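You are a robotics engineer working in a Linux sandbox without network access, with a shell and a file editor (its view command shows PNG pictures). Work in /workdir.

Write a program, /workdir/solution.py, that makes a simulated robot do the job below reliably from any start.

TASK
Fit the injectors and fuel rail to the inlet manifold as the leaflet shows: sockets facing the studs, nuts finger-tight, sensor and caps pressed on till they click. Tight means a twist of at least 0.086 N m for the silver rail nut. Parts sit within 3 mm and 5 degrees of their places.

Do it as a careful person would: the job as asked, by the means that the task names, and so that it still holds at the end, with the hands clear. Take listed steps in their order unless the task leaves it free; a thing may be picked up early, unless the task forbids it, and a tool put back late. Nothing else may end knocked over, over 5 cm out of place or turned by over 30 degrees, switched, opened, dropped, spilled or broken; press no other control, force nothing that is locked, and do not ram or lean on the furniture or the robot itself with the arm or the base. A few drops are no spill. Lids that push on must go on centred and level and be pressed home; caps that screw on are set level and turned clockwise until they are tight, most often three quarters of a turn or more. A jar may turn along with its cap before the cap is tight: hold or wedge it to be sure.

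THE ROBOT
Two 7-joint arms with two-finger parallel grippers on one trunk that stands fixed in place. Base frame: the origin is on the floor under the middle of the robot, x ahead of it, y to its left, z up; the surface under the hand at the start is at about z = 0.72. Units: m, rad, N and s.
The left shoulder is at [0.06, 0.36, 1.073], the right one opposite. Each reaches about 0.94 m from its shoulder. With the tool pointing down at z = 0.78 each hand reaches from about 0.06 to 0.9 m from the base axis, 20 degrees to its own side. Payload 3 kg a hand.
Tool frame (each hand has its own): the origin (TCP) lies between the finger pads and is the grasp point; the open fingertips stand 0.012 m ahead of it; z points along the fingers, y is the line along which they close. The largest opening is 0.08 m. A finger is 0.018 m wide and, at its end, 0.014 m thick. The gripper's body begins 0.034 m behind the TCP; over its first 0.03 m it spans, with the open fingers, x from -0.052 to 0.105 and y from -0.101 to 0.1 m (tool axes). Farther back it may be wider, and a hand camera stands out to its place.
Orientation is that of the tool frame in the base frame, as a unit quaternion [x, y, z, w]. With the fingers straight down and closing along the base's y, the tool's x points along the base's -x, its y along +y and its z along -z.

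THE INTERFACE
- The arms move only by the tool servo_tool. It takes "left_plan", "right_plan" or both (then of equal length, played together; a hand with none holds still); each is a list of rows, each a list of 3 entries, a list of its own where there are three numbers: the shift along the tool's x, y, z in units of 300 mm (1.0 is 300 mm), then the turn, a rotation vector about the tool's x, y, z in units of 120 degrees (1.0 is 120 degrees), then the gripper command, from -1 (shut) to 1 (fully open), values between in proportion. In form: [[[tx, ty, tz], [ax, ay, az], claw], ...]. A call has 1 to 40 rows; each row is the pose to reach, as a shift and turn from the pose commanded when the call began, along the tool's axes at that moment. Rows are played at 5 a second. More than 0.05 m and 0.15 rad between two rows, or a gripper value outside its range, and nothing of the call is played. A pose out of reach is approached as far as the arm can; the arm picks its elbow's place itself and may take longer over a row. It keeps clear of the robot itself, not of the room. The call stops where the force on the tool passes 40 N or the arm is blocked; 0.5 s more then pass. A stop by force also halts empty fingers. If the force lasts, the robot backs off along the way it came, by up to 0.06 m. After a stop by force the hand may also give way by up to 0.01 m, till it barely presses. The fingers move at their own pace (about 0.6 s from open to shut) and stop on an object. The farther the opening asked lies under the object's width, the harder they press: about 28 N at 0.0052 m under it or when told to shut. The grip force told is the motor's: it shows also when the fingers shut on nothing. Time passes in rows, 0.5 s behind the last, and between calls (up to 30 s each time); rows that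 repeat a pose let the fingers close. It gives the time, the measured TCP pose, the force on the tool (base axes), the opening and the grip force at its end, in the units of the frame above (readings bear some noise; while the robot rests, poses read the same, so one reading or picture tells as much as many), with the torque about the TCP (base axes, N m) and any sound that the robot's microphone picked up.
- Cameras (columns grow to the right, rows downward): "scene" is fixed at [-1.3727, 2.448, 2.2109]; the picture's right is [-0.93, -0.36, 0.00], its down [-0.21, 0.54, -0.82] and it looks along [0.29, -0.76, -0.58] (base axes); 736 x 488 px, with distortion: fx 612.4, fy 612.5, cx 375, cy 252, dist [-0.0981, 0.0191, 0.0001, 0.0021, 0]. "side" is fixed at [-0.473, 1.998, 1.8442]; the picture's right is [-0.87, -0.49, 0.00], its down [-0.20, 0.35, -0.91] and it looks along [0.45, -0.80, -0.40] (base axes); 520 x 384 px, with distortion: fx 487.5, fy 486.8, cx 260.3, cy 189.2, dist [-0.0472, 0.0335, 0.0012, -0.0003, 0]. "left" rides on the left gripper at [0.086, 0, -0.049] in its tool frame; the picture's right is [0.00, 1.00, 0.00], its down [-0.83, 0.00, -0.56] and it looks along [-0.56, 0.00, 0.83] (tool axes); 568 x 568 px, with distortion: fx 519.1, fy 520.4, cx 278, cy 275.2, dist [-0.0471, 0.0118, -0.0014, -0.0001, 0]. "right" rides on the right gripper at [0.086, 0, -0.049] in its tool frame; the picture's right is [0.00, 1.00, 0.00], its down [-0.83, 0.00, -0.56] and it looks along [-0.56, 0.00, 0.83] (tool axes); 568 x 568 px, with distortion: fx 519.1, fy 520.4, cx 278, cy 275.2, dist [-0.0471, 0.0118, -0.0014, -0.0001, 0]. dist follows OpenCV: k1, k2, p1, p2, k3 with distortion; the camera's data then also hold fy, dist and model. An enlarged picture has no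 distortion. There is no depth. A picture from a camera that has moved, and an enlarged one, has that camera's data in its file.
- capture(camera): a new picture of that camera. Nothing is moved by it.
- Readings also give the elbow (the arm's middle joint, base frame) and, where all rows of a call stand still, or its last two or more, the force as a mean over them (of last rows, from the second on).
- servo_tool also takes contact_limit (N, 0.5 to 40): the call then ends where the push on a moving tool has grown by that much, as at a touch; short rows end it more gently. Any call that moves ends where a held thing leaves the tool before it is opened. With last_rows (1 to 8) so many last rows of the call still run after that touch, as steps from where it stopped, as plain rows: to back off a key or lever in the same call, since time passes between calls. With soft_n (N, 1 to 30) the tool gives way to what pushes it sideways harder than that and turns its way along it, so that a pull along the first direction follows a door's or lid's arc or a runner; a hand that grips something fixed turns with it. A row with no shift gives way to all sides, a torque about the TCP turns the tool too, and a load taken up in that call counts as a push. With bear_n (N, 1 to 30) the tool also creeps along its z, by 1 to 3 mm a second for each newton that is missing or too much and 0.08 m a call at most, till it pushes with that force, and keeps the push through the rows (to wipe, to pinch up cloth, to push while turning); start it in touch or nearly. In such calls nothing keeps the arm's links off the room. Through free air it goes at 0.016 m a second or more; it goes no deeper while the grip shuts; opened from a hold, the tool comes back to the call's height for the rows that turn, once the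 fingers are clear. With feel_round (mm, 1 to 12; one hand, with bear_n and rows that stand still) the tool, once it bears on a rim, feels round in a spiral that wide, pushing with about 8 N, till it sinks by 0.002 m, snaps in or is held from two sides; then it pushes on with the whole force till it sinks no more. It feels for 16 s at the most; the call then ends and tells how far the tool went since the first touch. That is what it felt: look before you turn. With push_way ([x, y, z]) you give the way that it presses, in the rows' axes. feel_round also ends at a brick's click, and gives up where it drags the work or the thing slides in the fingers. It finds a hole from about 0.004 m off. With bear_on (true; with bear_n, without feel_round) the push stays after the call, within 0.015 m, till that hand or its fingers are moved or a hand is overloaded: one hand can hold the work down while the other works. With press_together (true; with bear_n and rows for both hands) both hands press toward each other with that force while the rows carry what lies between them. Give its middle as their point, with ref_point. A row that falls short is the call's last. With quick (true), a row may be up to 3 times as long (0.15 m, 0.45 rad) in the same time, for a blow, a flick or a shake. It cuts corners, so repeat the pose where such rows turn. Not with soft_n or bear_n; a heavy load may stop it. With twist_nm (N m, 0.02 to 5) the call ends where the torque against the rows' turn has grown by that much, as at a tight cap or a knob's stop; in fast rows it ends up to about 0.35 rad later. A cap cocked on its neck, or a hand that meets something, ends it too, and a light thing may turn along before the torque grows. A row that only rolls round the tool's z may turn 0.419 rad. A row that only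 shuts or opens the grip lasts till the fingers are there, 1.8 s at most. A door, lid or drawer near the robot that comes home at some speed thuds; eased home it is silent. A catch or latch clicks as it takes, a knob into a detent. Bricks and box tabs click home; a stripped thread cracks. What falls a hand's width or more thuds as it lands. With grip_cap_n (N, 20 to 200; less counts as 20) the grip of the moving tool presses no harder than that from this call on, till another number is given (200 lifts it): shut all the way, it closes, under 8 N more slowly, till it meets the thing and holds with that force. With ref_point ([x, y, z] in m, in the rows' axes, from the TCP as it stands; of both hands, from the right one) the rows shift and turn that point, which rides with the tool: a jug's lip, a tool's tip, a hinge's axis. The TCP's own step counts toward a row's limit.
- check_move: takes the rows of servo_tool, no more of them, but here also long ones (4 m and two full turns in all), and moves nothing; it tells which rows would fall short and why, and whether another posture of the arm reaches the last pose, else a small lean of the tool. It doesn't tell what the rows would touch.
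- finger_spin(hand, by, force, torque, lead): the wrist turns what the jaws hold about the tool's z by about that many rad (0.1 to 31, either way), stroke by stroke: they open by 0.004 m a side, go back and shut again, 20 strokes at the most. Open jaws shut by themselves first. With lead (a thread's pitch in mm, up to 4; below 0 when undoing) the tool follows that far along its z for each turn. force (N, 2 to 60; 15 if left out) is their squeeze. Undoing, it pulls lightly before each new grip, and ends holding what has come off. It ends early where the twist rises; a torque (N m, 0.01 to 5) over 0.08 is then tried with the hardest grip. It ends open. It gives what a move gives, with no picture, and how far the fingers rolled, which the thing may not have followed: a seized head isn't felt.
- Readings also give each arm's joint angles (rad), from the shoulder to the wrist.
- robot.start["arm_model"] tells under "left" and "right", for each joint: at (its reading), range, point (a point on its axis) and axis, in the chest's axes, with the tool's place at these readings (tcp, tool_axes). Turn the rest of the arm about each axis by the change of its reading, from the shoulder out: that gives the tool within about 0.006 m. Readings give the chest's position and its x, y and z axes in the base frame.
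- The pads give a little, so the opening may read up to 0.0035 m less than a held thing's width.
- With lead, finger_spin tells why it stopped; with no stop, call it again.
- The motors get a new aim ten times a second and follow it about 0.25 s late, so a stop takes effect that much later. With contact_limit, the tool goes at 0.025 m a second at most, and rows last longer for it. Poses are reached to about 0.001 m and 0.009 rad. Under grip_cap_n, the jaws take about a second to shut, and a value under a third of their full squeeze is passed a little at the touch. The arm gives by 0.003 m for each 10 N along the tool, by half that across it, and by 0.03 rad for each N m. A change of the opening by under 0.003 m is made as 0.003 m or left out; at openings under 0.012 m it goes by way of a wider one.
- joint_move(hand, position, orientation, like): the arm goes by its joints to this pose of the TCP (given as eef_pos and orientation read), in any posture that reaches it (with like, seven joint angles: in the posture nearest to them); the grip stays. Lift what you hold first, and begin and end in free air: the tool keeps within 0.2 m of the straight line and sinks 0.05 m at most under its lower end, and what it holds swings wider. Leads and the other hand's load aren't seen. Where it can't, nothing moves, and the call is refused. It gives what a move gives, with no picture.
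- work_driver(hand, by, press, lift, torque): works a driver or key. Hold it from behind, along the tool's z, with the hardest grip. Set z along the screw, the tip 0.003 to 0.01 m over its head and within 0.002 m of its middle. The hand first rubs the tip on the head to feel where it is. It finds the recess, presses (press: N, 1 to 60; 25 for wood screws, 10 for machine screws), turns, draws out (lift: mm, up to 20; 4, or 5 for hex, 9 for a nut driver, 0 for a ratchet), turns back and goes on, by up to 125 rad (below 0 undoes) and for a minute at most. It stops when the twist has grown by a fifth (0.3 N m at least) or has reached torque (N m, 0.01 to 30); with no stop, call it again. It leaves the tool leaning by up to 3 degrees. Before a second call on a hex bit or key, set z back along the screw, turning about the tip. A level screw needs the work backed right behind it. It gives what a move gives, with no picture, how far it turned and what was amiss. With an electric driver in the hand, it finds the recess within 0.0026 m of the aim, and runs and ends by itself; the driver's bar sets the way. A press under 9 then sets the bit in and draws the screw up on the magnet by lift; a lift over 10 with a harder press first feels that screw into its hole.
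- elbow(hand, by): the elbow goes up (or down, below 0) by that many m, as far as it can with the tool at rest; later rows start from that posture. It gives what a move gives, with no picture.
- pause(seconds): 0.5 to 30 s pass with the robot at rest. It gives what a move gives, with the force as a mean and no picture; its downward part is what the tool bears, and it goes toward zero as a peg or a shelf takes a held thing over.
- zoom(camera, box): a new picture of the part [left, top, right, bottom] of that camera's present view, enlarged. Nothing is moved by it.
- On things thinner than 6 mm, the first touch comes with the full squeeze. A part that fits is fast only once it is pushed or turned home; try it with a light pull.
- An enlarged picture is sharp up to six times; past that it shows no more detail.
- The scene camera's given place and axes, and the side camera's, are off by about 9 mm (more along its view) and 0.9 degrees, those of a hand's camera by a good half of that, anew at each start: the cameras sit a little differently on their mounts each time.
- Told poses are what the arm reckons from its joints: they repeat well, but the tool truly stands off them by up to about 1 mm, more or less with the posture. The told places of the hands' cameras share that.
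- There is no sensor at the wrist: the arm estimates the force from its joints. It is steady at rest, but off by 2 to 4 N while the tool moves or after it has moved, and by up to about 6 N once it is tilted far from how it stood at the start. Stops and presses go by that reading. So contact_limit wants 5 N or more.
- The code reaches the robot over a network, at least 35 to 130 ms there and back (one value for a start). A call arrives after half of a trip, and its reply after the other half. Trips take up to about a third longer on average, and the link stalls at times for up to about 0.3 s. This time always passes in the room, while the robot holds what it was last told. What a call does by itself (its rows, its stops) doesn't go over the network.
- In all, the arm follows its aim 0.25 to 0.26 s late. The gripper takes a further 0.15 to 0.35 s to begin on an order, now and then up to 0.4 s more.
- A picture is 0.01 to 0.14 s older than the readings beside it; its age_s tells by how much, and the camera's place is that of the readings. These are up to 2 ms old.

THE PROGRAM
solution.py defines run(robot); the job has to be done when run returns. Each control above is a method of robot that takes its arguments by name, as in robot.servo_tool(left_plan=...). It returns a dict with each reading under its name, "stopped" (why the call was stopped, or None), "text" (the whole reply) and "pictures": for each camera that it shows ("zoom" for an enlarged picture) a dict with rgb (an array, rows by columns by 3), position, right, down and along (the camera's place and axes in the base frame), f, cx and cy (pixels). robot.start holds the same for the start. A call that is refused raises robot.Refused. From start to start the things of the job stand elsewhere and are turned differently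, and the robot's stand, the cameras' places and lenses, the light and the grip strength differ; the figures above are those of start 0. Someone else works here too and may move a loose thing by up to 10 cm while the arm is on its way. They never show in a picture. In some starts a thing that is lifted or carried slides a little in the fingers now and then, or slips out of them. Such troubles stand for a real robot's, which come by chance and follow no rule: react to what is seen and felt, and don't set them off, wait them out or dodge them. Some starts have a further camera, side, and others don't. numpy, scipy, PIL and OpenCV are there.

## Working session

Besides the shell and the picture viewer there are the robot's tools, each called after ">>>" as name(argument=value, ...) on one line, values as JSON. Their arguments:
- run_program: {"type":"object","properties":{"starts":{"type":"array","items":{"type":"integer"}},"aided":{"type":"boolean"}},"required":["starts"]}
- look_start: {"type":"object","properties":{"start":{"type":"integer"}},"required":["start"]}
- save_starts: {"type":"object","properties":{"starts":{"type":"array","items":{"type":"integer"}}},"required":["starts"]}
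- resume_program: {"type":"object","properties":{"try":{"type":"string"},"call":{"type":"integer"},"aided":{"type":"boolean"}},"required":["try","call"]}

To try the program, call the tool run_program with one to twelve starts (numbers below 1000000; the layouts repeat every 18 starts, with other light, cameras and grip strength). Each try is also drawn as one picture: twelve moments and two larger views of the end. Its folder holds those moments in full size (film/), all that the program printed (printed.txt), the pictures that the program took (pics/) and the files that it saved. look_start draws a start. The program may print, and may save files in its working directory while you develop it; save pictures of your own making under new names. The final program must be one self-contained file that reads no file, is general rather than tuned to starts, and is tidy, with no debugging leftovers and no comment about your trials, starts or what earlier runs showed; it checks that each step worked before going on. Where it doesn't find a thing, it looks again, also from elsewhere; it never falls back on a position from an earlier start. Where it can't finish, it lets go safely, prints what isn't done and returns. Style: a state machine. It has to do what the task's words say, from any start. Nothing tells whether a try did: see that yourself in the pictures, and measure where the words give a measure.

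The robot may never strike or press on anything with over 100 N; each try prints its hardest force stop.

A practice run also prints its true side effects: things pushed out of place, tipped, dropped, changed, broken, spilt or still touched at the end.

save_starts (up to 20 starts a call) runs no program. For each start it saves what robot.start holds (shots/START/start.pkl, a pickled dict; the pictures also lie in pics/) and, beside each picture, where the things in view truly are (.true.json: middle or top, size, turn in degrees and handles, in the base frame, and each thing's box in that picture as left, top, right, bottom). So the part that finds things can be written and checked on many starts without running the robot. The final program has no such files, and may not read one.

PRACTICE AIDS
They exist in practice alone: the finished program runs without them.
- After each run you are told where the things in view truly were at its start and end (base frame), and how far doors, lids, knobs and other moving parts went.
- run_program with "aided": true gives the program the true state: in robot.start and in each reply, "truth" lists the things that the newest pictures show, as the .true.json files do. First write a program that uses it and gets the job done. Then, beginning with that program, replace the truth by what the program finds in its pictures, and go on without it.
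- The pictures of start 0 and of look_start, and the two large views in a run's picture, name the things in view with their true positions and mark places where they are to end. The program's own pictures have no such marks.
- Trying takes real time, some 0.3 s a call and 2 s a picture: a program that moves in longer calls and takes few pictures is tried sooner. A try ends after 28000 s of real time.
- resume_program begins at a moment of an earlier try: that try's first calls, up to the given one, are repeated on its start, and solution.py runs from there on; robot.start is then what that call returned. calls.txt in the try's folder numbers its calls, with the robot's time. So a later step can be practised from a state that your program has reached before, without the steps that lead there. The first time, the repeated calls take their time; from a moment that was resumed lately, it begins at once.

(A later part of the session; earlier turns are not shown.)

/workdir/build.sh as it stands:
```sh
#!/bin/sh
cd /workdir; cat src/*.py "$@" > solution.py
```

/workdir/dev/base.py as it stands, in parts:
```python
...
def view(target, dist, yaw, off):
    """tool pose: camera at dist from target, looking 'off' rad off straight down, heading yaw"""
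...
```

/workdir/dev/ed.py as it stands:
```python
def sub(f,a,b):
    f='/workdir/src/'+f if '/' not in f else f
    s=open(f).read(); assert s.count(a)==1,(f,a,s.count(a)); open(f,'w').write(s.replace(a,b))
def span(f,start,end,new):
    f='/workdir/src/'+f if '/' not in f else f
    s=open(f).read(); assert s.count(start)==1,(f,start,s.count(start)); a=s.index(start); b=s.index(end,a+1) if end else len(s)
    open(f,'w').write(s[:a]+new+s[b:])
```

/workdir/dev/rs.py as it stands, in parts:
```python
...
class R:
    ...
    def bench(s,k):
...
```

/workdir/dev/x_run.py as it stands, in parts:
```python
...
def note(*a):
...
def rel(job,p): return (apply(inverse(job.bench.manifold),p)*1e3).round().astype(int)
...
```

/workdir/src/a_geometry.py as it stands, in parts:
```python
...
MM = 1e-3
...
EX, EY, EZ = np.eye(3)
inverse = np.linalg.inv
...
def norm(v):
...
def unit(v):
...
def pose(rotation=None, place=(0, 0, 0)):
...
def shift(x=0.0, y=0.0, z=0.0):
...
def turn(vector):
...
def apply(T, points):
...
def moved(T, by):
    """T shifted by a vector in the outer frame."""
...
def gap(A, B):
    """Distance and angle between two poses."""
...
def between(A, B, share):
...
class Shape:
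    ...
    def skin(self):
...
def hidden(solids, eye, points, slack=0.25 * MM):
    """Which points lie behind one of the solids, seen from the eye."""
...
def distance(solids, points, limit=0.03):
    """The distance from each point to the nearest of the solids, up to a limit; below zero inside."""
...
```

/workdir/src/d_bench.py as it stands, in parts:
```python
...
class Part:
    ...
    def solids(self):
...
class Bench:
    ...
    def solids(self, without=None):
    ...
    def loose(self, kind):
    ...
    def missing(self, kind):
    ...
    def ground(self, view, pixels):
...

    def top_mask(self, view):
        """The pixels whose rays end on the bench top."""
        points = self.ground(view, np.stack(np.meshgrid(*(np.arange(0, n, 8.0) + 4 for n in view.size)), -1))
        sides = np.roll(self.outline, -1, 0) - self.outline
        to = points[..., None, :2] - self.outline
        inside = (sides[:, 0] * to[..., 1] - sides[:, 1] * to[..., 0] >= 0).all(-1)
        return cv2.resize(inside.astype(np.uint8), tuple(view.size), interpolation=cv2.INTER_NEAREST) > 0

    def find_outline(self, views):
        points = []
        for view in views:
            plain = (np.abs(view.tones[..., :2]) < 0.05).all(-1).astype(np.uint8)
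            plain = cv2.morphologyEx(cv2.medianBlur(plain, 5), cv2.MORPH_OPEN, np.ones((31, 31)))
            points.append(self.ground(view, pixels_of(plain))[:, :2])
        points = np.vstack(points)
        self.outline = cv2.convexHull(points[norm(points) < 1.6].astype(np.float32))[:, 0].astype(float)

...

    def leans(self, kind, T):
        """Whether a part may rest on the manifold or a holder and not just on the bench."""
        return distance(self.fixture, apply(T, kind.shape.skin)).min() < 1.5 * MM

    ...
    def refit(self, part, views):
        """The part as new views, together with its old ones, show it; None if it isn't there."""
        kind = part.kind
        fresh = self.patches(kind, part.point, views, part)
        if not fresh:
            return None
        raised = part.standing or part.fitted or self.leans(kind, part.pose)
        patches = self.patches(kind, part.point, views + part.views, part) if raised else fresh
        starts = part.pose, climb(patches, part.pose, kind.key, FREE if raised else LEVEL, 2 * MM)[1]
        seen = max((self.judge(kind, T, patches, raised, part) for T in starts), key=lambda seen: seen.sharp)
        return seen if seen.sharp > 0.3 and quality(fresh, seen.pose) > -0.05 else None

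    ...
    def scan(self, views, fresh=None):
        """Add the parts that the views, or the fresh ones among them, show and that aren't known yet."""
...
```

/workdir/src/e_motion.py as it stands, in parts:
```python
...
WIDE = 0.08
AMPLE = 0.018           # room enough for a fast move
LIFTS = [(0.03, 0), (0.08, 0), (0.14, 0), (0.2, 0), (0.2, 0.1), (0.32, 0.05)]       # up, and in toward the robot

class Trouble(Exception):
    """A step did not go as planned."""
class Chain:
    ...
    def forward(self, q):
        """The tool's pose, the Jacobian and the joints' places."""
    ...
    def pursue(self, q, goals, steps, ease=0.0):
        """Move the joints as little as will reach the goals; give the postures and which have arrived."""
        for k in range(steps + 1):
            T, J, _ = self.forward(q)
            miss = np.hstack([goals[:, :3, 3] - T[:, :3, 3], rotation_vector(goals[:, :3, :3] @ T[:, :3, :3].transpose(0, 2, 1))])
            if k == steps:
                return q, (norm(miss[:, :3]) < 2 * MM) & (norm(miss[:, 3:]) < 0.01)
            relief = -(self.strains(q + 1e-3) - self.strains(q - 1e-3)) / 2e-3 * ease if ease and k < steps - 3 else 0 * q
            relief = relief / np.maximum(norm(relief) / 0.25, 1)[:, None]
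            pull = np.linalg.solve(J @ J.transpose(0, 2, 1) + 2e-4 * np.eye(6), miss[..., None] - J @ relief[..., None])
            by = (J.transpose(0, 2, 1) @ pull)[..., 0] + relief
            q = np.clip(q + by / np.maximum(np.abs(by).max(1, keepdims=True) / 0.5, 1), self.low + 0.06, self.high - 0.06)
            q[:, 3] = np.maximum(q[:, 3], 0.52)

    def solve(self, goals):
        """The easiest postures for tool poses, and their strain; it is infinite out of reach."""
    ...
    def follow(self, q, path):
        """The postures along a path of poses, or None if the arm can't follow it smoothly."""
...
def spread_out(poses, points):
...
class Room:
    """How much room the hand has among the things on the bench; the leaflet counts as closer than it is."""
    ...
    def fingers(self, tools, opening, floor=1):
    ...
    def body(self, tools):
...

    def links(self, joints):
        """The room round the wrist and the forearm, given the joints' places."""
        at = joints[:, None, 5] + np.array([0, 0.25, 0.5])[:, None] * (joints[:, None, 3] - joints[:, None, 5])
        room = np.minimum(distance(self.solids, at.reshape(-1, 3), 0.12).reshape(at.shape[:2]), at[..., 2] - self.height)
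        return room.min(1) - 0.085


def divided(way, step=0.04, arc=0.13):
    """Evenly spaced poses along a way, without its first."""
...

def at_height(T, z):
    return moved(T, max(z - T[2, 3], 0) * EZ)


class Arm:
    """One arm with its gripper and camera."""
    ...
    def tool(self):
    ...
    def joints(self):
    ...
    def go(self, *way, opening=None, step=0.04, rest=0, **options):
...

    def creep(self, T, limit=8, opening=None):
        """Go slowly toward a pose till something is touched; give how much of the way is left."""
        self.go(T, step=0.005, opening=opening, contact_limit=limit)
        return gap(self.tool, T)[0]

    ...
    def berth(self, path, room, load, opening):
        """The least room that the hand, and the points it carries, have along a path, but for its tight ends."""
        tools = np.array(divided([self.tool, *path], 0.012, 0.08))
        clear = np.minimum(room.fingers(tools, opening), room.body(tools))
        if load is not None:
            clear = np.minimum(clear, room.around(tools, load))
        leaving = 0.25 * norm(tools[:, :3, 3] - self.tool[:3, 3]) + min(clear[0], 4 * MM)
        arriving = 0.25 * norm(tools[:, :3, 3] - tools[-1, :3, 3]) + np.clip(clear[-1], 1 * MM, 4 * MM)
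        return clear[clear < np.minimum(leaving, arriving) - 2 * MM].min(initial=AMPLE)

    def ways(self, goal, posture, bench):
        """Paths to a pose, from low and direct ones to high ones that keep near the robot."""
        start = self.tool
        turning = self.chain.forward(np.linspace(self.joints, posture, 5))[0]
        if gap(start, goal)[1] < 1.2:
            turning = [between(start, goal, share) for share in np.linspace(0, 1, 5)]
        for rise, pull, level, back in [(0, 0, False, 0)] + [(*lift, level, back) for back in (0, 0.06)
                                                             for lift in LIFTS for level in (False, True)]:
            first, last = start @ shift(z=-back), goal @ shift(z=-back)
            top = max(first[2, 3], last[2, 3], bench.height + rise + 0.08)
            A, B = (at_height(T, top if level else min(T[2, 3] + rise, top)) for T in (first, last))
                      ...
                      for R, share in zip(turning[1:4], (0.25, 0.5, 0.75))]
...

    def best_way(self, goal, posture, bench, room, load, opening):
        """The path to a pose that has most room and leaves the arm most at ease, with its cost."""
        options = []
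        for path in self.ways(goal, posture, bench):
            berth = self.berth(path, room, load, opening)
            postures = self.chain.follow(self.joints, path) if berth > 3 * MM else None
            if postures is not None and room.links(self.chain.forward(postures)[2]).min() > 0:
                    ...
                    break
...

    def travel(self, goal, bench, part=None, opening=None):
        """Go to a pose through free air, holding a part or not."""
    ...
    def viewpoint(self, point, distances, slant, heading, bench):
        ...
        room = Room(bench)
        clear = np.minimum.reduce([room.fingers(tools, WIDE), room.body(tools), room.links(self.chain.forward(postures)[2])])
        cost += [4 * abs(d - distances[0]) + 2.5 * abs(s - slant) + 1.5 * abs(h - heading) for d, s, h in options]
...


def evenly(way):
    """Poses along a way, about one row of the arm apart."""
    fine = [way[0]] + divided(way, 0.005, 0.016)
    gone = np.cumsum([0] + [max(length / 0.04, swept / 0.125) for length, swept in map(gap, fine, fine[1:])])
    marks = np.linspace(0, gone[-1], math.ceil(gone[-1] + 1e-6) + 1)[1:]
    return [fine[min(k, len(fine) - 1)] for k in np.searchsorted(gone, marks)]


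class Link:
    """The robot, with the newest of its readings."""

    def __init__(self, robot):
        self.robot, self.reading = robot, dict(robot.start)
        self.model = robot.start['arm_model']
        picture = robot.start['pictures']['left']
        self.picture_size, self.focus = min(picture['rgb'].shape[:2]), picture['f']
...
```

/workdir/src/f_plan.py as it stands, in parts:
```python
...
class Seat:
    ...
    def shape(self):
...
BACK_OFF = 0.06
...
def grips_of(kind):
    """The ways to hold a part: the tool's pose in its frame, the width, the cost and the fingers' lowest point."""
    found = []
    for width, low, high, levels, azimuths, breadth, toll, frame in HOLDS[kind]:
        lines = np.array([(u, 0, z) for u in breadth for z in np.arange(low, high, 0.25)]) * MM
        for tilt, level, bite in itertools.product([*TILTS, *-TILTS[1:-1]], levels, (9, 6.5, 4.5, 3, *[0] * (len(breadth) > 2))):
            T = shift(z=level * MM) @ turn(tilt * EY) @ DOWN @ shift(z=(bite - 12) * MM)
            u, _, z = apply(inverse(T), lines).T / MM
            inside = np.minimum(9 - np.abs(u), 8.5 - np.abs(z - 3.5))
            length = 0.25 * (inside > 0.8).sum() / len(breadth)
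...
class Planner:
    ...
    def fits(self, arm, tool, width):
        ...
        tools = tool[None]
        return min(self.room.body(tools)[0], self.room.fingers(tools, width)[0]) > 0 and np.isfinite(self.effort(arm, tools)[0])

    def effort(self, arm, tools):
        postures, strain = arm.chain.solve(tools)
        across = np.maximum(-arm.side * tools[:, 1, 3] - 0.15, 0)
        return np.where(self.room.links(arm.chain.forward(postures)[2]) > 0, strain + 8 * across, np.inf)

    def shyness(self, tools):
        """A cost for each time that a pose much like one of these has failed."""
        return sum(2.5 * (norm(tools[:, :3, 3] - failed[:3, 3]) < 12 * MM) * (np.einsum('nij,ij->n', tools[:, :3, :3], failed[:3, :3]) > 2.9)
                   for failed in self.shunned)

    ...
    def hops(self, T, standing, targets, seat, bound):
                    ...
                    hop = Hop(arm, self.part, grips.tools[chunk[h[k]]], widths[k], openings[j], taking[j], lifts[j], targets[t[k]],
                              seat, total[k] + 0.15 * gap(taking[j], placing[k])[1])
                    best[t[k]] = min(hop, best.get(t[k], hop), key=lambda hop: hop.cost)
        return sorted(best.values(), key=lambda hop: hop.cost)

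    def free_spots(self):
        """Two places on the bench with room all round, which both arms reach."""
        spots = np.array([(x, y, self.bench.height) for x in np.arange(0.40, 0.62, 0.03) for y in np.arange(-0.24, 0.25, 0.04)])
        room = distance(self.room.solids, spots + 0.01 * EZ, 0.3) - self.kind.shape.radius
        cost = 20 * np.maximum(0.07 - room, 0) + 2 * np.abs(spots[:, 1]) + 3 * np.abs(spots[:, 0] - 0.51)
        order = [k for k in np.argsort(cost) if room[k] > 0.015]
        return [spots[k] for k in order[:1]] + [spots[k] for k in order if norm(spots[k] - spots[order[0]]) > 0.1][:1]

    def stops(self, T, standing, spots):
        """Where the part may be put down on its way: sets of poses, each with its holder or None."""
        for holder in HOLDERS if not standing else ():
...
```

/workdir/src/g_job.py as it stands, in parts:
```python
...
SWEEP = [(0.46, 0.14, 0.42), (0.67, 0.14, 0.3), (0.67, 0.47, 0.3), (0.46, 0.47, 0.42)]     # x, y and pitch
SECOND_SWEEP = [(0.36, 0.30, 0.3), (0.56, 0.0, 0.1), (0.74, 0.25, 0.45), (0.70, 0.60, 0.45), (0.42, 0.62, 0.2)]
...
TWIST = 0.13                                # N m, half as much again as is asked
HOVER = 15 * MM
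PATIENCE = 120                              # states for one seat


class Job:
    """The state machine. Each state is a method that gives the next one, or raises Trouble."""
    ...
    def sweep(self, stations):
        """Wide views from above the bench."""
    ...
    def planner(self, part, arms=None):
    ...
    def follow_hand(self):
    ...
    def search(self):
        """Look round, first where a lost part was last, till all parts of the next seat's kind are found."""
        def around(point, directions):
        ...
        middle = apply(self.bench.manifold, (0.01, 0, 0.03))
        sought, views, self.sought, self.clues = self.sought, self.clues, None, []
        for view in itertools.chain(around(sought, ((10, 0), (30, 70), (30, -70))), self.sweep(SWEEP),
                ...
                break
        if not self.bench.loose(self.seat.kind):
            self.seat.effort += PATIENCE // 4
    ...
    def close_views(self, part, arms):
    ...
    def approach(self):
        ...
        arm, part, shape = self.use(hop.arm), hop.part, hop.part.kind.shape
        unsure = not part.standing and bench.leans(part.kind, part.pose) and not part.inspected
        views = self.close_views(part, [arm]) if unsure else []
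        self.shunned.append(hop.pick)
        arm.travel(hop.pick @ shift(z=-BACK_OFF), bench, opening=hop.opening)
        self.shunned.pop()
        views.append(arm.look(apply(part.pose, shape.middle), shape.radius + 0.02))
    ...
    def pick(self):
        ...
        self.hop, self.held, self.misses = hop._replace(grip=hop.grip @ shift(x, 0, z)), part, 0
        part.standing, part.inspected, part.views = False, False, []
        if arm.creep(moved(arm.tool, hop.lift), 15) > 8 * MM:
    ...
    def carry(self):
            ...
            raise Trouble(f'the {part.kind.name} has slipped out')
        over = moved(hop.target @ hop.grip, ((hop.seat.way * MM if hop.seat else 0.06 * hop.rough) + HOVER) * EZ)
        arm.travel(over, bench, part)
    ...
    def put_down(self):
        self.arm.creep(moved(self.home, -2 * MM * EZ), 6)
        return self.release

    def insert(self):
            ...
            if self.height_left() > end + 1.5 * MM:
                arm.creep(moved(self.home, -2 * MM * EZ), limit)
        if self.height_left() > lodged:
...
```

```bash
cd /workdir && PYTHONPATH=dev python3 - <<'E'
from ed import *
# bench
span('d_bench.py',"    def top_mask(self, view):","    def find_outline",
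'''    def inset(self, points):
        """How far points lie inside the edge of the bench top."""
        sides = unit(np.roll(self.outline, -1, 0) - self.outline)
        to = points[..., None, :2] - self.outline
        return (sides[:, 0] * to[..., 1] - sides[:, 1] * to[..., 0]).min(-1)

    def hazard(self, points):
        """How badly a part would fare that fell from points: it may bounce off the bench or between the runners."""
        height = np.maximum(points[:, 2] - self.height, 0)
        to_pits = norm(np.maximum(np.abs(apply(inverse(self.manifold), points)[:, :2]) - (0.055, 0.07), 0))
        to_edge = np.maximum(self.inset(points), 0)
        return height + np.exp(-(to_pits / (0.01 + 0.25 * height)) ** 2) + np.exp(-(to_edge / (0.05 + 0.5 * height)) ** 2)

    def top_mask(self, view):
        """The pixels whose rays end on the bench top."""
        points = self.ground(view, np.stack(np.meshgrid(*(np.arange(0, n, 8.0) + 4 for n in view.size)), -1))
        return cv2.resize((self.inset(points) >= 0).astype(np.uint8), tuple(view.size), interpolation=cv2.INTER_NEAREST) > 0

''')
sub('d_bench.py','''"""The part as new views, together with its old ones, show it; None if it isn't there."""''','''"""The part as new views show it, together with its old ones; None if they show that it isn't there."""''')
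sub('d_bench.py',"        if not fresh:\n            return None\n        raised = part.standing","        if not fresh:\n            return part\n        raised = part.standing")
# motion
sub('e_motion.py',"q[:, 3] = np.maximum(q[:, 3], 0.52)","q[:, 3] = np.clip(q[:, 3], 0.52, 2.86)")
sub('e_motion.py',"    def links(self, joints):",'''    def hand(self, tools, opening, load=None):
        """The room round the whole hand and the points that it carries."""
        room = np.minimum(self.fingers(tools, opening), self.body(tools))
        return room if load is None else np.minimum(room, self.around(tools, load))

    def links(self, joints):''')
sub('e_motion.py','''        clear = np.minimum(room.fingers(tools, opening), room.body(tools))
        if load is not None:
            clear = np.minimum(clear, room.around(tools, load))
''','''        clear = room.hand(tools, opening, load)
''')
sub('e_motion.py',"clear = np.minimum.reduce([room.fingers(tools, WIDE), room.body(tools), room.links(self.chain.forward(postures)[2])])","clear = np.minimum(room.hand(tools, WIDE), room.links(self.chain.forward(postures)[2]))")
sub('f_plan.py',"return min(self.room.body(tools)[0], self.room.fingers(tools, width)[0]) > 0 and","return self.room.hand(tools, width)[0] > 0 and")
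span('e_motion.py',"    def ways(self, goal, posture, bench):","    def best_way",
'''    def turning(self, goal, posture):
        """How the tool is turned after one, two and three quarters of the way to a pose."""
        if gap(self.tool, goal)[1] < 1.2:
            return [between(self.tool, goal, share) for share in QUARTERS]
        return self.chain.forward(self.joints + QUARTERS[:, None] * (posture - self.joints))[0]

    def ways(self, goal, posture, bench):
        """Paths to a pose, from low and direct ones to high ones that keep near the robot."""
        start, turning = self.tool, self.turning(goal, posture)
        for rise, pull, level, back in [(0, 0, False, 0)] + [(*lift, level, back) for back in (0, 0.06)
                                                             for lift in LIFTS for level in (False, True)]:
            first, last = start @ shift(z=-back), goal @ shift(z=-back)
            top = max(first[2, 3], last[2, 3], bench.height + rise + 0.08)
            A, B = (at_height(T, top if level else min(T[2, 3] + rise, top)) for T in (first, last))
            yield evenly([start, first, *bowed(A, B, turning, -pull * EX), last, goal])

    def low_ways(self, goal, posture, bench, room, load, opening):
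        """Paths that carry a load just clear of things, first those from which a fall would do least harm."""
        start, turning, paths = self.tool, self.turning(goal, posture), []
        ladder = min(start[2, 3], goal[2, 3]) + np.arange(0, 0.25, 0.02)
        aside = np.cross(EZ, goal[:3, 3] - start[:3, 3])
        for bow in (0, 0.2, -0.2, 0.4, -0.4, 0.65, -0.65):
            tools = np.array([start, *divided(bowed(start, goal, turning, bow * aside), 0.025)])
            rungs = np.repeat(tools, len(ladder), 0)
            rungs[:, 2, 3] = np.tile(ladder, len(tools))
            tight = room.hand(rungs, opening, load).reshape(len(tools), -1) < 1.4 * AMPLE
            least = np.where(tight, ladder + 0.02, ladder[0]).max(1)
            least[[0, -1]] = np.maximum(least[[0, -1]], (start[2, 3], goal[2, 3]))
            apart = np.abs(np.subtract.outer(*[np.arange(len(tools))] * 2))
            tools[:, 2, 3] = (least - 0.025 * np.maximum(apart - 1, 0)).max(1)
            paths.append(evenly([start, *tools, goal]))
        return sorted(paths, key=lambda path: bench.hazard(spread_out(np.array(path), load).mean(1)).sum())

''')
sub('e_motion.py',"        for path in self.ways(goal, posture, bench):\n","        low = [] if load is None else self.low_ways(goal, posture, bench, room, load, opening)\n        for path in itertools.chain(low, self.ways(goal, posture, bench)):\n")
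span('e_motion.py',"def evenly(way):","class Link:","")
sub('e_motion.py',"def at_height(T, z):",'''def evenly(way):
    """Poses along a way, about one row of the arm apart."""
    fine = [way[0]] + divided(way, 0.005, 0.016)
    gone = np.cumsum([0] + [max(length / 0.04, swept / 0.125) for length, swept in map(gap, fine, fine[1:])])
    marks = np.linspace(0, gone[-1], math.ceil(gone[-1] + 1e-6) + 1)[1:]
    return [fine[min(k, len(fine) - 1)] for k in np.searchsorted(gone, marks)]


def bowed(A, B, turning, bow):
    """A way between two poses that is turned as given at its quarters, and whose middle lies off the line by a vector."""
    return [A, *(pose(R, A[:3, 3] + share * (B[:3, 3] - A[:3, 3]) + math.sin(math.pi * share) * bow)
                 for R, share in zip(turning, QUARTERS)), B]


def at_height(T, z):''')
sub('e_motion.py',"LIFTS = [","QUARTERS = np.array([0.25, 0.5, 0.75])\nLIFTS = [")
sub('e_motion.py','''    def creep(self, T, limit=8, opening=None):
        """Go slowly toward a pose till something is touched; give how much of the way is left."""
        self.go(T, step=0.005, opening=opening, contact_limit=limit)''','''    def creep(self, T, limit=8, step=5 * MM):
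        """Go slowly toward a pose till something is touched; give how much of the way is left."""
        self.go(T, step=step, contact_limit=limit)''')
# plan
span('f_plan.py',"    def effort(self, arm, tools):","    def shyness",
'''    def effort(self, arm, tools):
        """What it costs an arm to stand in poses and to back out of them."""
        postures, strain = arm.chain.solve(tools)
        backed, arrived = arm.chain.pursue(postures, tools @ shift(z=-BACK_OFF), 3)
        across = np.maximum(-arm.side * tools[:, 1, 3] - 0.15, 0)
        clear = self.room.links(arm.chain.forward(postures)[2]) > 0
        return np.where(arrived & clear, strain + 8 * across + 3 * np.maximum(backed[:, 3] - 2.6, 0), np.inf)

''')
span('f_plan.py',"    def free_spots(self):","    def stops",
'''    def free_spots(self):
        """Places on the bench with room all round: one near the part, and one that both arms reach."""
        spots = np.array([(x, y, self.bench.height) for x in np.arange(0.42, 0.7, 0.03) for y in np.arange(-0.36, 0.55, 0.03)])
        room = distance(self.room.solids, spots + 0.01 * EZ, 0.3) - self.kind.shape.radius
        cost = 20 * np.maximum(0.07 - room, 0) + 3 * np.abs(spots[:, 0] - 0.54) + 2 * self.bench.hazard(spots + 0.12 * EZ)
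        cost += 100 * (room < 0.015)
        near, middle = (spots[np.argmin(cost + 2 * away)] for away in (norm(spots - self.part.point), np.abs(spots[:, 1])))
        return [near, middle] if norm(near - middle) > 0.05 else [near]

''')
# job
span('g_job.py',"        sought, views, self.sought, self.clues =","        if not self.bench.loose(self.seat.kind):",
'''        looks = itertools.chain(around(self.sought, ((10, 0), (30, 70), (30, -70))), self.sweep(SWEEP),
                                around(middle, ((0, 0), (25, 100), (25, -100), (15, 180))), self.sweep(SECOND_SWEEP))
        views, self.sought, self.clues = self.clues, None, []
        self.bench.scan(views)
        while self.bench.missing(self.seat.kind) and (view := next(looks, None)):
            views = views[-2:] + [view]
            self.bench.scan(views, [view])
''')
sub('g_job.py','''        unsure = not part.standing and bench.leans(part.kind, part.pose) and not part.inspected
        views = self.close_views(part, [arm]) if unsure else []
''','''        before = hop.pick @ shift(z=-BACK_OFF)
        unsure = not bench.in_sight(part, before @ arm.camera.mount) or (not part.standing and bench.leans(part.kind, part.pose))
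        views = self.close_views(part, [arm]) if unsure and not part.inspected else []
''')
sub('g_job.py',"        arm.travel(hop.pick @ shift(z=-BACK_OFF), bench, opening=hop.opening)","        arm.travel(before, bench, opening=hop.opening)")
sub('d_bench.py',"    def leans(self, kind, T):",'''    def in_sight(self, part, camera):
        eye = camera[:3, 3]
        return not hidden(self.solids(part), eye, (part.point + unit(eye - part.point) * 12 * MM)[None])[0]

    def leans(self, kind, T):''')
sub('g_job.py',"        self.shunned.append(hop.pick)\n        arm.go(hop.pick @ shift(z=-0.05)","        self.shunned.append(hop.pick)\n        part.inspected = False\n        arm.go(hop.pick @ shift(z=-0.05)")
sub('g_job.py',"part.standing, part.inspected, part.views = False, False, []","part.standing, part.views = False, []")
sub('g_job.py',"0.06 * hop.rough","0.03 * hop.rough")
sub('g_job.py',"        self.arm.creep(moved(self.home, -2 * MM * EZ), 6)\n","        self.arm.creep(moved(self.home, -2 * MM * EZ), 6, GENTLE)\n")
sub('g_job.py',"arm.creep(moved(self.home, -2 * MM * EZ), limit)","arm.creep(moved(self.home, -2 * MM * EZ), limit, GENTLE)")
sub('g_job.py',"HOVER = 15 * MM\n","HOVER = 15 * MM\nGENTLE = 3 * MM                             # a row's length where a part comes down\n")
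E
grep -n "opening=" src/g_job.py | grep creep
cd dev && cat > t_carry.py <<'E'
from rs import *
from top import top,save
ims=[]
for run,ks in eval(sys.argv[1]):
    r=R(run)
    for k in ks or [k for k,s in enumerate(r.S) if s['state']=='carry']:
        job=r.job(k); hop,arm,B=job.hop,job.arm,job.bench; job.follow_hand(); part=job.held
        goal=moved(hop.target@hop.grip,((hop.seat.way*MM if hop.seat else 0)+HOVER)*EZ); room=Room(B,part); load=apply(inverse(arm.tool)@part.pose,part.kind.shape.skin[::3])
        (q,),(s0,)=arm.chain.solve(goal[None]); t=time.time()
        st,berth,path=arm.best_way(goal,q,B,room,load,arm.opening); t=time.time()-t
        lw=Arm.low_ways; Arm.low_ways=lambda *a:[]; st2,b2,old=arm.best_way(goal,q,B,room,load,arm.opening); Arm.low_ways=lw
        f=lambda p:'none' if p is None else 'n%d hz%.1f top%.0f'%(len(p),B.hazard(spread_out(np.array(p),load).mean(1)).sum(),(spread_out(np.array(p),load).mean(1)[:,2].max()-B.height)*1e3)
        print(run[-2:],k,part.kind.name[:6],'%.1fs'%t,'new',f(path),'b%.0f s%.1f'%(berth*1e3,st-s0),'| old',f(old),'b%.0f s%.1f'%(b2*1e3,st2-s0))
E
python3 t_carry.py "[('018_start6',[])]"
```

```text
t6 5 seal 0.3s new n14 hz6.0 top126 b18 s0.0 | old n13 hz8.5 top147 b18 s0.0
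t6 12 seal 0.2s new n10 hz6.3 top126 b18 s0.0 | old n14 hz10.4 top205 b18 s0.0
t6 19 seal 0.2s new n12 hz4.1 top126 b18 s0.0 | old n14 hz7.6 top147 b18 s0.0
t6 32 inject 1.3s new n39 hz10.1 top219 b18 s0.4 | old n39 hz10.1 top219 b18 s0.4
t6 38 inject 0.2s new n12 hz6.4 top154 b18 s0.0 | old n11 hz8.5 top149 b18 s0.0
t6 48 inject 1.4s new n37 hz28.0 top390 b18 s-0.0 | old n37 hz28.0 top390 b18 s-0.0
t6 54 inject 0.2s new n12 hz5.7 top154 b18 s0.0 | old n10 hz6.7 top144 b18 s0.0
t6 67 inject 0.4s new n16 hz3.4 top143 b18 s-0.0 | old none b0 sinf
t6 77 spacer 0.2s new n8 hz4.0 top195 b18 s0.0 | old n7 hz4.7 top184 b18 s0.0
t6 84 spacer 0.4s new n13 hz5.2 top195 b18 s0.0 | old n13 hz8.8 top184 b18 s-0.0
t6 93 fuel r 0.4s new n10 hz5.8 top179 b18 s0.0 | old n13 hz7.7 top211 b18 s0.0
t6 100 rail n 0.3s new n7 hz4.0 top185 b18 s0.4 | old n6 hz3.3 top174 b18 s0.4
t6 108 rail n 0.6s new n16 hz5.0 top185 b18 s0.0 | old n16 hz9.2 top209 b18 s-0.0
t6 114 rail n 0.5s new n14 hz4.6 top185 b18 s0.0 | old n14 hz8.5 top209 b18 s0.0
t6 122 red ca 0.5s new n12 hz6.0 top188 b18 s0.4 | old n13 hz10.9 top209 b18 s0.4
t6 129 yellow 0.2s new n7 hz2.4 top147 b18 s0.0 | old n5 hz1.6 top107 b18 s0.0
t6 136 air se 0.4s new n34 hz2.5 top88 b18 s0.0 | old n35 hz3.5 top82 b18 s0.0
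t6 142 air se 0.8s new n31 hz6.3 top141 b18 s0.0 | old n30 hz6.4 top111 b18 s0.0
```

```bash
cd /workdir && PYTHONPATH=dev python3 - <<'E'
from ed import *
sub('e_motion.py',"        return sorted(paths, key=lambda path: bench.hazard(spread_out(np.array(path), load).mean(1)).sum())\n","")
sub('e_motion.py',"            paths.append(evenly([start, *tools, goal]))\n","            yield evenly([start, *tools, goal])\n")
sub('e_motion.py',"        start, turning, paths = self.tool, self.turning(goal, posture), []\n","        start, turning = self.tool, self.turning(goal, posture)\n")
sub('e_motion.py','''"""Paths that carry a load just clear of things, first those from which a fall would do least harm."""''','''"""Straight and bowed paths to a pose that keep a load just clear of the things below."""''')
sub('e_motion.py','''        options = []
        low = [] if load is None else self.low_ways(goal, posture, bench, room, load, opening)
        for path in itertools.chain(low, self.ways(goal, posture, bench)):
''','''        options, paths = [], self.ways(goal, posture, bench)
        if load is not None:
            paths = sorted([*paths, *self.low_ways(goal, posture, bench, room, load, opening)],
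                           key=lambda path: bench.hazard(np.array(path)[:, :3, 3]).sum())
        for path in paths:
''')
E
cd dev && cat > t_why.py <<'E'
from rs import *
r=R(sys.argv[1])
for k in eval(sys.argv[2]):
        job=r.job(k); hop,arm,B=job.hop,job.arm,job.bench; job.follow_hand(); part=job.held
        goal=moved(hop.target@hop.grip,((hop.seat.way*MM if hop.seat else 0)+HOVER)*EZ); room=Room(B,part); load=apply(inverse(arm.tool)@part.pose,part.kind.shape.skin[::3])
        (q,),(s0,)=arm.chain.solve(goal[None]); print(k,'from',arm.tool[:3,3],arm.joints,'to',goal[:3,3],goal[:3,2],q,round(s0,2),'turn',gap(arm.tool,goal)[1])
        for name,ps in (('low',arm.low_ways(goal,q,B,room,load,arm.opening)),('old',list(arm.ways(goal,q,B))[:13:2])):
          for p in ps:
            Q=arm.chain.follow(arm.joints,p)
            print('  ',name,len(p),'hz%.1f'%B.hazard(np.array(p)[:,:3,3]).sum(),'top%.0f'%((np.array(p)[:,2,3].max()-B.height)*1e3),'b%.0f'%(arm.berth(p,room,load,arm.opening)*1e3),None if Q is None else ('links%.0f'%(room.links(arm.chain.forward(Q)[2]).min()*1e3),Q[-1],'%.1f'%arm.chain.strain(Q[-1:])[0]))
E
python3 t_why.py 018_start6 "[32,48]"
```

```text
32 from [0.68 0.49 0.8 ] [-1.09  1.17  1.07  1.66 -0.96  1.16 -1.55] to [0.65 0.29 0.82] [ 0.85 -0.49 -0.17] [-0.41  0.63  0.35  2.27  2.46  1.05  0.01] 0.45 turn 2.312705204678376
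   low 33 hz3.9 top155 b18 None
   low 33 hz3.9 top155 b18 None
   low 33 hz3.9 top135 b18 None
   low 33 hz3.9 top155 b18 None
   low 33 hz3.9 top135 b18 None
   low 33 hz3.7 top135 b18 None
   low 33 hz4.0 top135 b18 None
   old 33 hz3.0 top102 b-12 None
   old 34 hz3.9 top110 b-3 None
   old 36 hz6.6 top160 b18 None
   old 39 hz11.0 top220 b18 ('links35', array([-1.27,  1.41,  1.15,  2.12,  2.36,  0.4 , -0.78]), '0.9')
   old 42 hz16.5 top280 b18 ('links35', array([-1.16,  1.19,  1.05,  2.16,  2.33,  0.56, -0.55]), '0.5')
   old 42 hz17.2 top280 b18 ('links35', array([-1.12,  1.11,  1.01,  2.18,  2.33,  0.62, -0.48]), '0.5')
   old 48 hz30.7 top400 b18 ('links35', array([-0.88,  0.84,  0.79,  2.22,  2.37,  0.82, -0.24]), '0.4')
48 from [0.58 0.6  0.78] [-1.29  0.81  0.75  2.11 -1.03  0.44  0.5 ] to [0.65 0.29 0.82] [ 0.85 -0.49 -0.17] [-0.41  0.62  0.35  2.28  2.46  1.06  0.01] 0.45 turn 2.5312603797587037
   low 22 hz3.2 top117 b18 None
   low 22 hz3.3 top117 b18 None
   low 22 hz3.0 top117 b18 None
   low 22 hz3.3 top117 b18 None
   low 22 hz2.7 top117 b18 None
   low 22 hz3.7 top117 b18 None
   low 22 hz3.8 top117 b18 None
   old 22 hz2.7 top102 b1 None
   old 23 hz5.3 top110 b18 None
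   old 26 hz9.1 top160 b18 None
   old 29 hz14.0 top220 b18 None
   old 32 hz19.2 top280 b18 None
   old 32 hz19.7 top280 b18 None
   old 38 hz30.8 top400 b18 ('links35', array([-0.96,  0.9 ,  0.86,  2.22,  2.35,  0.78, -0.29]), '0.4')
```

```bash
cd /workdir/dev && cat > t_var.py <<'E'
from rs import *
def variants(arm,goal,q,B,room,load):
    start=arm.tool; out={}
    J=arm.chain.forward(np.linspace(arm.joints,q,17))[0]
    sl=[between(start,goal,s) for s in QUARTERS]
    def skim(tools):
        tools=np.array(tools); ladder=min(start[2,3],goal[2,3])+np.arange(0,0.25,0.02)
        rungs=np.repeat(tools,len(ladder),0); rungs[:,2,3]=np.tile(ladder,len(tools))
        tight=room.hand(rungs,arm.opening,load).reshape(len(tools),-1)<1.4*AMPLE
        least=np.where(tight,ladder+0.02,ladder[0]).max(1); least[[0,-1]]=np.maximum(least[[0,-1]],(start[2,3],goal[2,3]))
        apart=np.abs(np.subtract.outer(*[np.arange(len(tools))]*2)); tools[:,2,3]=(least-0.025*np.maximum(apart-1,0)).max(1)
        return evenly([start,*tools,goal])
    aside=np.cross(EZ,goal[:3,3]-start[:3,3])
    out['low']=list(arm.low_ways(goal,q,B,room,load,arm.opening))
    out['slerp']=[skim([start,*divided(bowed(start,goal,sl,b*aside),0.025)]) for b in (0,0.3,-0.3)]
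    out['jxy']=[skim([start,*divided([start,*J[1:-1],goal],0.025)])]
    out['joint']=[evenly([start,*J[1:-1],goal])]
    out['old']=list(arm.ways(goal,q,B))[:13]
    return out
for run in sys.argv[1:]:
  r=R(run)
  for k,s in enumerate(r.S):
    if s['state']!='carry': continue
    job=r.job(k); hop,arm,B=job.hop,job.arm,job.bench; job.follow_hand(); part=job.held
    goal=moved(hop.target@hop.grip,((hop.seat.way*MM if hop.seat else 0)+HOVER)*EZ)
    if gap(arm.tool,goal)[1]<1.2: continue
    room=Room(B,part); load=apply(inverse(arm.tool)@part.pose,part.kind.shape.skin[::3]); (q,),(s0,)=arm.chain.solve(goal[None]); res=[]
    for name,ps in variants(arm,goal,q,B,room,load).items():
        best='-'
        for p in sorted(ps,key=lambda p:B.hazard(np.array(p)[:,:3,3]).sum()):
            if arm.berth(p,room,load,arm.opening)<0.008: continue
            Q=arm.chain.follow(arm.joints,p)
            if Q is not None and room.links(arm.chain.forward(Q)[2]).min()>0 and arm.chain.strain(Q[-1:])[0]<s0+0.8: best='%.1f'%B.hazard(np.array(p)[:,:3,3]).sum(); break
        res.append(f'{name} {best:>5}')
    print(run[-2:],k,part.kind.name[:5],'dq%.1f'%norm(q-arm.joints),'q5 %.1f>%.1f'%(arm.joints[4],q[4]),' '.join(res))
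E
python3 t_var.py 018_start6 018_start2 018_start15 018_start9 > /tmp/a.txt & python3 t_var.py 018_start5 018_start11 017_start37 017_start39 > /tmp/b.txt; wait; cat /tmp/a.txt /tmp/b.txt | grep -v "rail\|seal\|cap"
```

```text
t6 32 injec dq4.0 q5 -1.0>2.5 low     - slerp     - jxy     - joint     - old  10.8
t6 48 injec dq3.7 q5 -1.0>2.5 low     - slerp     - jxy     - joint     - old  29.2
t6 67 injec dq2.2 q5 0.2>1.3 low   3.5 slerp   3.4 jxy     - joint     - old     -
t6 136 air s dq3.5 q5 -0.4>1.2 low   3.2 slerp     - jxy   3.0 joint     - old   4.7
t6 142 air s dq3.1 q5 -0.1>-0.2 low   6.6 slerp     - jxy   7.5 joint   6.0 old   6.6
t2 26 injec dq3.0 q5 -0.0>2.4 low   1.9 slerp     - jxy   2.0 joint     - old   1.7
t2 39 injec dq3.4 q5 -0.3>2.4 low   3.5 slerp     - jxy   3.8 joint     - old   5.7
t2 54 injec dq3.3 q5 -0.0>2.4 low   2.7 slerp   9.9 jxy   3.0 joint     - old   4.9
t2 113 yello dq2.5 q5 0.1>-0.1 low   4.5 slerp   4.1 jxy   5.4 joint   4.4 old   4.7
t2 126 air s dq4.1 q5 -0.6>1.1 low  10.7 slerp     - jxy  21.8 joint     - old  20.9
t2 132 air s dq3.0 q5 0.2>-0.2 low   5.8 slerp     - jxy   7.4 joint   6.3 old   6.7
15 26 injec dq2.7 q5 -0.9>-0.4 low   1.3 slerp   1.3 jxy   1.4 joint     - old   8.6
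15 32 injec dq3.7 q5 1.0>-2.3 low     - slerp     - jxy     - joint     - old  14.2
15 38 injec dq1.6 q5 -0.4>0.3 low   7.0 slerp  11.7 jxy  13.1 joint     - old  16.3
15 45 injec dq2.8 q5 0.0>-2.4 low   2.7 slerp     - jxy   2.9 joint     - old   3.2
15 51 injec dq1.6 q5 -0.1>0.4 low   8.5 slerp  10.0 jxy   9.7 joint     - old  13.4
15 58 injec dq3.3 q5 0.8>-2.3 low   2.8 slerp     - jxy     - joint     - old   3.9
15 64 injec dq1.5 q5 -0.1>-0.0 low   5.3 slerp   5.6 jxy   6.1 joint   5.1 old   5.2
15 87 fuel  dq1.0 q5 0.2>-0.1 low   6.8 slerp   6.5 jxy   7.2 joint   6.5 old   7.6
15 133 air s dq2.9 q5 -0.9>0.7 low   1.4 slerp   1.1 jxy   2.4 joint     - old   2.0
15 139 air s dq2.6 q5 0.1>-0.1 low   4.4 slerp   4.0 jxy   5.2 joint   4.4 old   4.8
t9 42 injec dq5.1 q5 1.2>-1.2 low     - slerp     - jxy     - joint     - old  20.1
t9 61 injec dq2.8 q5 0.8>-1.2 low   1.7 slerp   1.5 jxy   1.7 joint     - old   1.5
t9 74 injec dq5.6 q5 0.7>-1.2 low   3.0 slerp     - jxy     - joint  61.1 old   3.0
t9 103 fuel  dq2.5 q5 -0.2>0.4 low     - slerp     - jxy     - joint     - old     -
t9 143 air s dq1.7 q5 -0.3>0.6 low   1.0 slerp   0.9 jxy   1.0 joint     - old   0.9
t9 149 air s dq2.4 q5 -0.2>-0.2 low   4.2 slerp   4.6 jxy   5.4 joint   4.4 old   4.9
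t5 35 injec dq3.8 q5 -0.1>2.7 low  10.9 slerp     - jxy  26.2 joint     - old  30.1
t5 48 injec dq4.7 q5 -0.7>2.5 low   7.1 slerp     - jxy   9.1 joint     - old  13.4
t5 61 injec dq3.3 q5 0.7>-2.0 low   1.9 slerp     - jxy   2.1 joint     - old   1.8
t5 67 injec dq1.7 q5 0.2>-0.2 low   5.9 slerp   6.1 jxy   6.8 joint   5.6 old   5.6
t5 127 air s dq2.3 q5 0.4>0.8 low   1.2 slerp   1.1 jxy   1.1 joint     - old   1.0
t5 133 air s dq2.6 q5 0.5>-0.2 low   5.4 slerp   5.6 jxy   7.3 joint     - old   5.7
11 44 injec dq3.7 q5 -0.7>2.4 low   5.5 slerp     - jxy  12.1 joint     - old  21.2
11 57 injec dq2.3 q5 1.4>2.4 low   2.2 slerp   2.4 jxy   2.0 joint     - old   2.0
11 70 injec dq3.0 q5 -0.0>2.4 low   5.2 slerp     - jxy  26.5 joint     - old  26.7
11 99 fuel  dq3.6 q5 -1.3>0.0 low     - slerp     - jxy     - joint     - old  31.1
11 142 air s dq3.9 q5 2.0>0.7 low   1.8 slerp   1.4 jxy   2.2 joint     - old   2.2
11 148 air s dq2.3 q5 0.4>-0.2 low   5.6 slerp     - jxy   6.5 joint   5.3 old   5.9
37 34 injec dq3.8 q5 -1.0>-2.6 low   2.1 slerp  14.7 jxy   3.2 joint     - old   8.2
37 40 injec dq1.2 q5 0.4>-0.0 low   6.8 slerp   9.7 jxy  11.7 joint     - old  10.7
37 47 injec dq1.7 q5 -0.2>-1.7 low   1.7 slerp   1.8 jxy   1.7 joint     - old   1.7
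37 53 injec dq1.2 q5 0.3>-0.1 low   6.6 slerp  10.9 jxy  11.7 joint     - old  14.4
37 60 injec dq2.8 q5 0.5>-1.2 low   1.9 slerp   1.9 jxy   1.9 joint     - old   1.8
37 89 fuel  dq2.0 q5 0.1>-0.1 low   9.3 slerp  13.8 jxy  15.5 joint     - old  14.7
37 132 air s dq3.1 q5 0.3>0.6 low   1.5 slerp   1.4 jxy   4.8 joint     - old   7.7
37 138 air s dq2.1 q5 0.8>-0.2 low   4.4 slerp   4.1 jxy   5.9 joint     - old   5.0
39 26 injec dq2.7 q5 0.4>2.4 low   2.5 slerp     - jxy   2.6 joint     - old   3.2
39 43 injec dq5.4 q5 -1.4>2.5 low     - slerp     - jxy     - joint     - old  17.5
39 58 injec dq4.0 q5 0.5>2.4 low     - slerp     - jxy     - joint     - old   3.7
39 87 fuel  dq3.0 q5 0.1>0.1 low  12.9 slerp  15.7 jxy  19.5 joint     - old  19.1
39 136 air s dq2.7 q5 0.2>0.5 low   4.2 slerp   1.7 jxy  10.1 joint     - old  11.6
39 142 air s dq1.9 q5 0.3>-0.2 low   3.7 slerp   4.0 jxy   5.4 joint   4.4 old   4.9
```

```bash
cd /workdir && PYTHONPATH=dev python3 - <<'E'
from ed import *
sub('f_plan.py',"        return sorted(best.values(), key=lambda hop: hop.cost)\n",'''        found = []
        for arm in {hop.arm for hop in best.values()}:
            hops = [hop for hop in best.values() if hop.arm is arm]
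            postures, _ = arm.chain.solve(np.array([tool for hop in hops for tool in (hop.pick, hop.target @ hop.grip)]))
            found += [hop._replace(cost=hop.cost + 0.1 * swept ** 2) for hop, swept in zip(hops, norm(postures[::2] - postures[1::2]))]
        return sorted(found, key=lambda hop: hop.cost)
''')
sub('f_plan.py',"for arm in {hop.arm for hop in best.values()}:","for arm in dict.fromkeys(hop.arm for hop in best.values()):")
E
cd dev; (python3 t_plan.py "[0,2,5,6,9]" q > /tmp/a.txt &  python3 t_plan.py "[11,12,15,7,14]" q > /tmp/b.txt; wait); cat /tmp/a.txt /tmp/b.txt | grep -v "^fuel rail" | cut -c1-240
```

```text
== start 0 [0.63 0.13]
  injector [-96.  94.   9.] 4.3s l spot[ 0.45 -0.08] c17.3 th90 pick2 tip77 m5 yaw86 | l holder(35, 215) c6.2 th80 pick11 tip55 m14 yaw150 | l SEAT c0.8 th0 pick0 tip47 m14 yaw0
  injector [ 48. 158.   9.] 5.5s l spot[0.42 0.01] c14.7 th90 pick11 tip56 m14 yaw-139 | l holder(35, 270) c7.1 th80 pick11 tip55 m14 yaw-150 | l SEAT c1.2 th0 pick0 tip50 m14 yaw-90
  rail nut [ 182. -206.    7.] 0.9s r spot[ 0.54 -0.09] c6.8 th24 pick24 tip6 m14 yaw-45 | l SEAT c1.4 th0 pick0 tip3 m14 yaw15
  air sens [149. 359.  11.] 5.2s l spot[ 0.55 -0.11] c12.2 th90 pick0 tip22 m14 yaw-135 | l holder(35, 405) c7.4 th63 pick27 tip24 m14 yaw90 | l SEAT c2.3 th0 pick0 tip18 m14 yaw-180
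== start 2 [0.68 0.08]
  seal     [183. 211.   6.] 0.2s l SEAT c5.5 th12 pick12 tip7 m14 yaw-60
  air sens [-58. 339.  11.] 4.4s l spot[0.52 0.01] c12.4 th90 pick0 tip25 m14 yaw-135 | l holder(35, 405) c7.6 th63 pick27 tip24 m14 yaw90 | l SEAT c2.3 th0 pick0 tip18 m14 yaw-180
== start 5 [ 0.68 -0.02]
  injector [232. 341.   8.] 0.5s NONE
== start 6 [0.63 0.08]
  injector [ 44. 407.  17.] 2.2s l holder(35, 215) c10.9 th48 pick44 tip75 m14 yaw-114 | l SEAT c0.7 th0 pick0 tip47 m14 yaw0
== start 9 [ 0.63 -0.07]
  injector [ 26. 161.   9.] 0.7s NONE
  air sens [156. 221.  11.] 0.7s l holder(35, 405) c11.7 th70 pick20 tip27 m14 yaw90 | l SEAT c2.4 th0 pick0 tip18 m14 yaw-180
== start 11 [0.58 0.13]
  injector [25. 55. 40.] 0.7s NONE
  no injector
  rail nut [-93.  29.   7.] 0.9s r spot[ 0.54 -0.09] c7.3 th24 pick24 tip6 m14 yaw-45 | l SEAT c1.4 th0 pick0 tip3 m14 yaw-45
== start 12 [0.63 0.13]
  seal     [123.  56.   6.] 0.4s NONE
  injector [-126.   58.    9.] 2.1s l holder(35, 325) c11.9 th70 pick20 tip58 m8 yaw90 | l SEAT c0.5 th0 pick0 tip47 m14 yaw0
  injector [ 40. 145.  12.] 4.4s l spot[ 0.58 -0.09] c16.1 th90 pick12 tip38 m5 yaw41 | l holder(35, 215) c6.3 th80 pick11 tip55 m14 yaw150 | l SEAT c0.8 th0 pick0 tip47 m14 yaw0
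  rail nut [  90. -179.    6.] 0.7s r spot[ 0.54 -0.09] c6.6 th12 pick12 tip5 m14 yaw-45 | l SEAT c1.4 th0 pick0 tip3 m14 yaw15
  air sens [-56. 198.  10.] 5.8s l spot[ 0.55 -0.11] c13.5 th90 pick0 tip25 m14 yaw-135 | l holder(35, 405) c7.4 th63 pick27 tip24 m14 yaw90 | l SEAT c2.3 th0 pick0 tip18 m14 yaw-180
== start 15 [ 0.63 -0.17]
  injector [151.  73.   9.] 3.1s r spot[0.56 0.15] c11.0 th80 pick10 tip27 m14 yaw176 | r holder(35, 215) c5.6 th80 pick11 tip55 m14 yaw150 | r SEAT c0.9 th0 pick0 tip47 m14 yaw-0
  air sens [117. 338.  10.] 5.7s l spot[0.55 0.07] c12.2 th90 pick0 tip22 m14 yaw45 | l holder(35, 405) c7.8 th63 pick27 tip24 m14 yaw60 | l SEAT c2.5 th0 pick0 tip18 m14 yaw180
== start 7 [0.63 0.03]
  injector [ 18. 152.   9.] 4.6s l spot[0.52 0.3 ] c13.7 th90 pick11 tip56 m14 yaw-49 | r holder(35, 215) c7.5 th80 pick11 tip58 m14 yaw-180 | l SEAT c1.0 th0 pick0 tip50 m14 yaw-90
== start 14 [0.63 0.13]
  seal     [257. 321.   6.] 1.6s l spot[ 0.54 -0.09] c8.5 th36 pick36 tip9 m14 yaw45 | l SEAT c3.0 th0 pick0 tip7 m14 yaw0
  injector [-128.  -40.    8.] 1.8s l holder(35, 270) c11.4 th80 pick11 tip55 m8 yaw-150 | l SEAT c1.2 th0 pick0 tip50 m14 yaw-90
  injector [ 27. 147.   9.] 3.0s l spot[ 0.59 -0.18] c12.2 th90 pick4 tip56 m14 yaw-94 | l holder(35, 215) c6.2 th80 pick11 tip55 m14 yaw150 | l SEAT c0.8 th0 pick0 tip53 m14 yaw0
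```

```bash
cd /workdir && PYTHONPATH=dev python3 - <<'E'
from ed import *
sub('f_plan.py',"seat, total[k] + 0.15 * gap(taking[j], placing[k])[1])","seat, total[k] + np.dot((1.5, 0.1), gap(taking[j], placing[k])))")
E
cat > dev/x_drop.py <<'E'
import re as _re
def _start_no():
    for p in (os.getcwd(),os.path.realpath('trace.txt')):
        m=_re.search(r'start(\d+)',p)
        if m: return int(m.group(1))
    return -1
MODES={}
def SETUP(job):
    n=_start_no(); mode=MODES.get(n) or MODES.get(tuple((np.array(job.link.reading['left_eef_pos'])*1e3).round().astype(int))); note('MODE',n,mode,os.getcwd())
    if not mode: return
    rng=np.random.default_rng(n+len(mode)); dropped=Counter(); _play=Arm.play; _carry=Job.carry
    def fall(arm,path):
        aim=arm.aim; _play(arm,path,0.05); _play(arm,[arm.tool]*2,aim); note('     DROP at',rel(job,arm.tool[:3,3]),arm.tool[:3,3].round(2))
    def play(self,path,opening=None,**o):
        part=job.held
        if mode in('natural','any') and TAG[0]=='carry' and part is not None and not o and len(path)>4 and dropped[part.kind]<(2 if part.kind.count>1 else 1) and rng.random()<0.7:
            ks=[k for k in range(1,len(path)-2) if mode=='any' or norm(np.maximum(np.abs(rel(job,path[k][:3,3])[:2]-(20,0))-(90,135),0))>30]
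            if ks:
                k=rng.choice(ks); dropped[part.kind]+=1; _play(self,path[:k],opening); fall(self,path[k:k+3]); return 'test: the held thing left the tool'
        return _play(self,path,opening,**o)
    Arm.play=play
    def carry(self):
        part=self.held
        if mode=='tumble' and dropped[part]<1 and dropped[part.kind]<2:
            dropped[part]+=1; dropped[part.kind]+=1; arm=self.arm; TAG[0]='tumble'; self.follow_hand(); spot=self.planner(part).free_spots()[0]
            for _ in range(30):
                T=pose(arm.tool@turn(EY*rng.choice([-1,1])*rng.uniform(0.6,1.3))@turn(EX*rng.uniform(-.3,.3)),spot+EZ*(0.07+part.kind.shape.radius))
                if T[2,2]<-0.1 and arm.chain.solve(T[None])[1][0]<1.5 and Room(self.bench,part).hand(T[None],0.05)[0]>0.015:
                    arm.travel(T,self.bench,part); fall(arm,[arm.tool]*2); raise Trouble('test: dropped')
        return _carry(self)
    carry.__name__='carry'; Job.carry=carry
E
cat > /tmp/modes.py <<'E'
MODES.update({1:'natural',3:'natural',8:'natural',4:'tumble',10:'tumble',13:'tumble'})
E
./build.sh dev/x_run.py dev/x_drop.py /tmp/modes.py; ls -d runs/018_start0/*
```

```text
runs/018_start0/calls.txt
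runs/018_start0/film
runs/018_start0/film.png
runs/018_start0/log.pkl
runs/018_start0/pics
runs/018_start0/printed.txt
runs/018_start0/snap.pkl
runs/018_start0/solution.py
runs/018_start0/texts.txt
runs/018_start0/trace.txt
```

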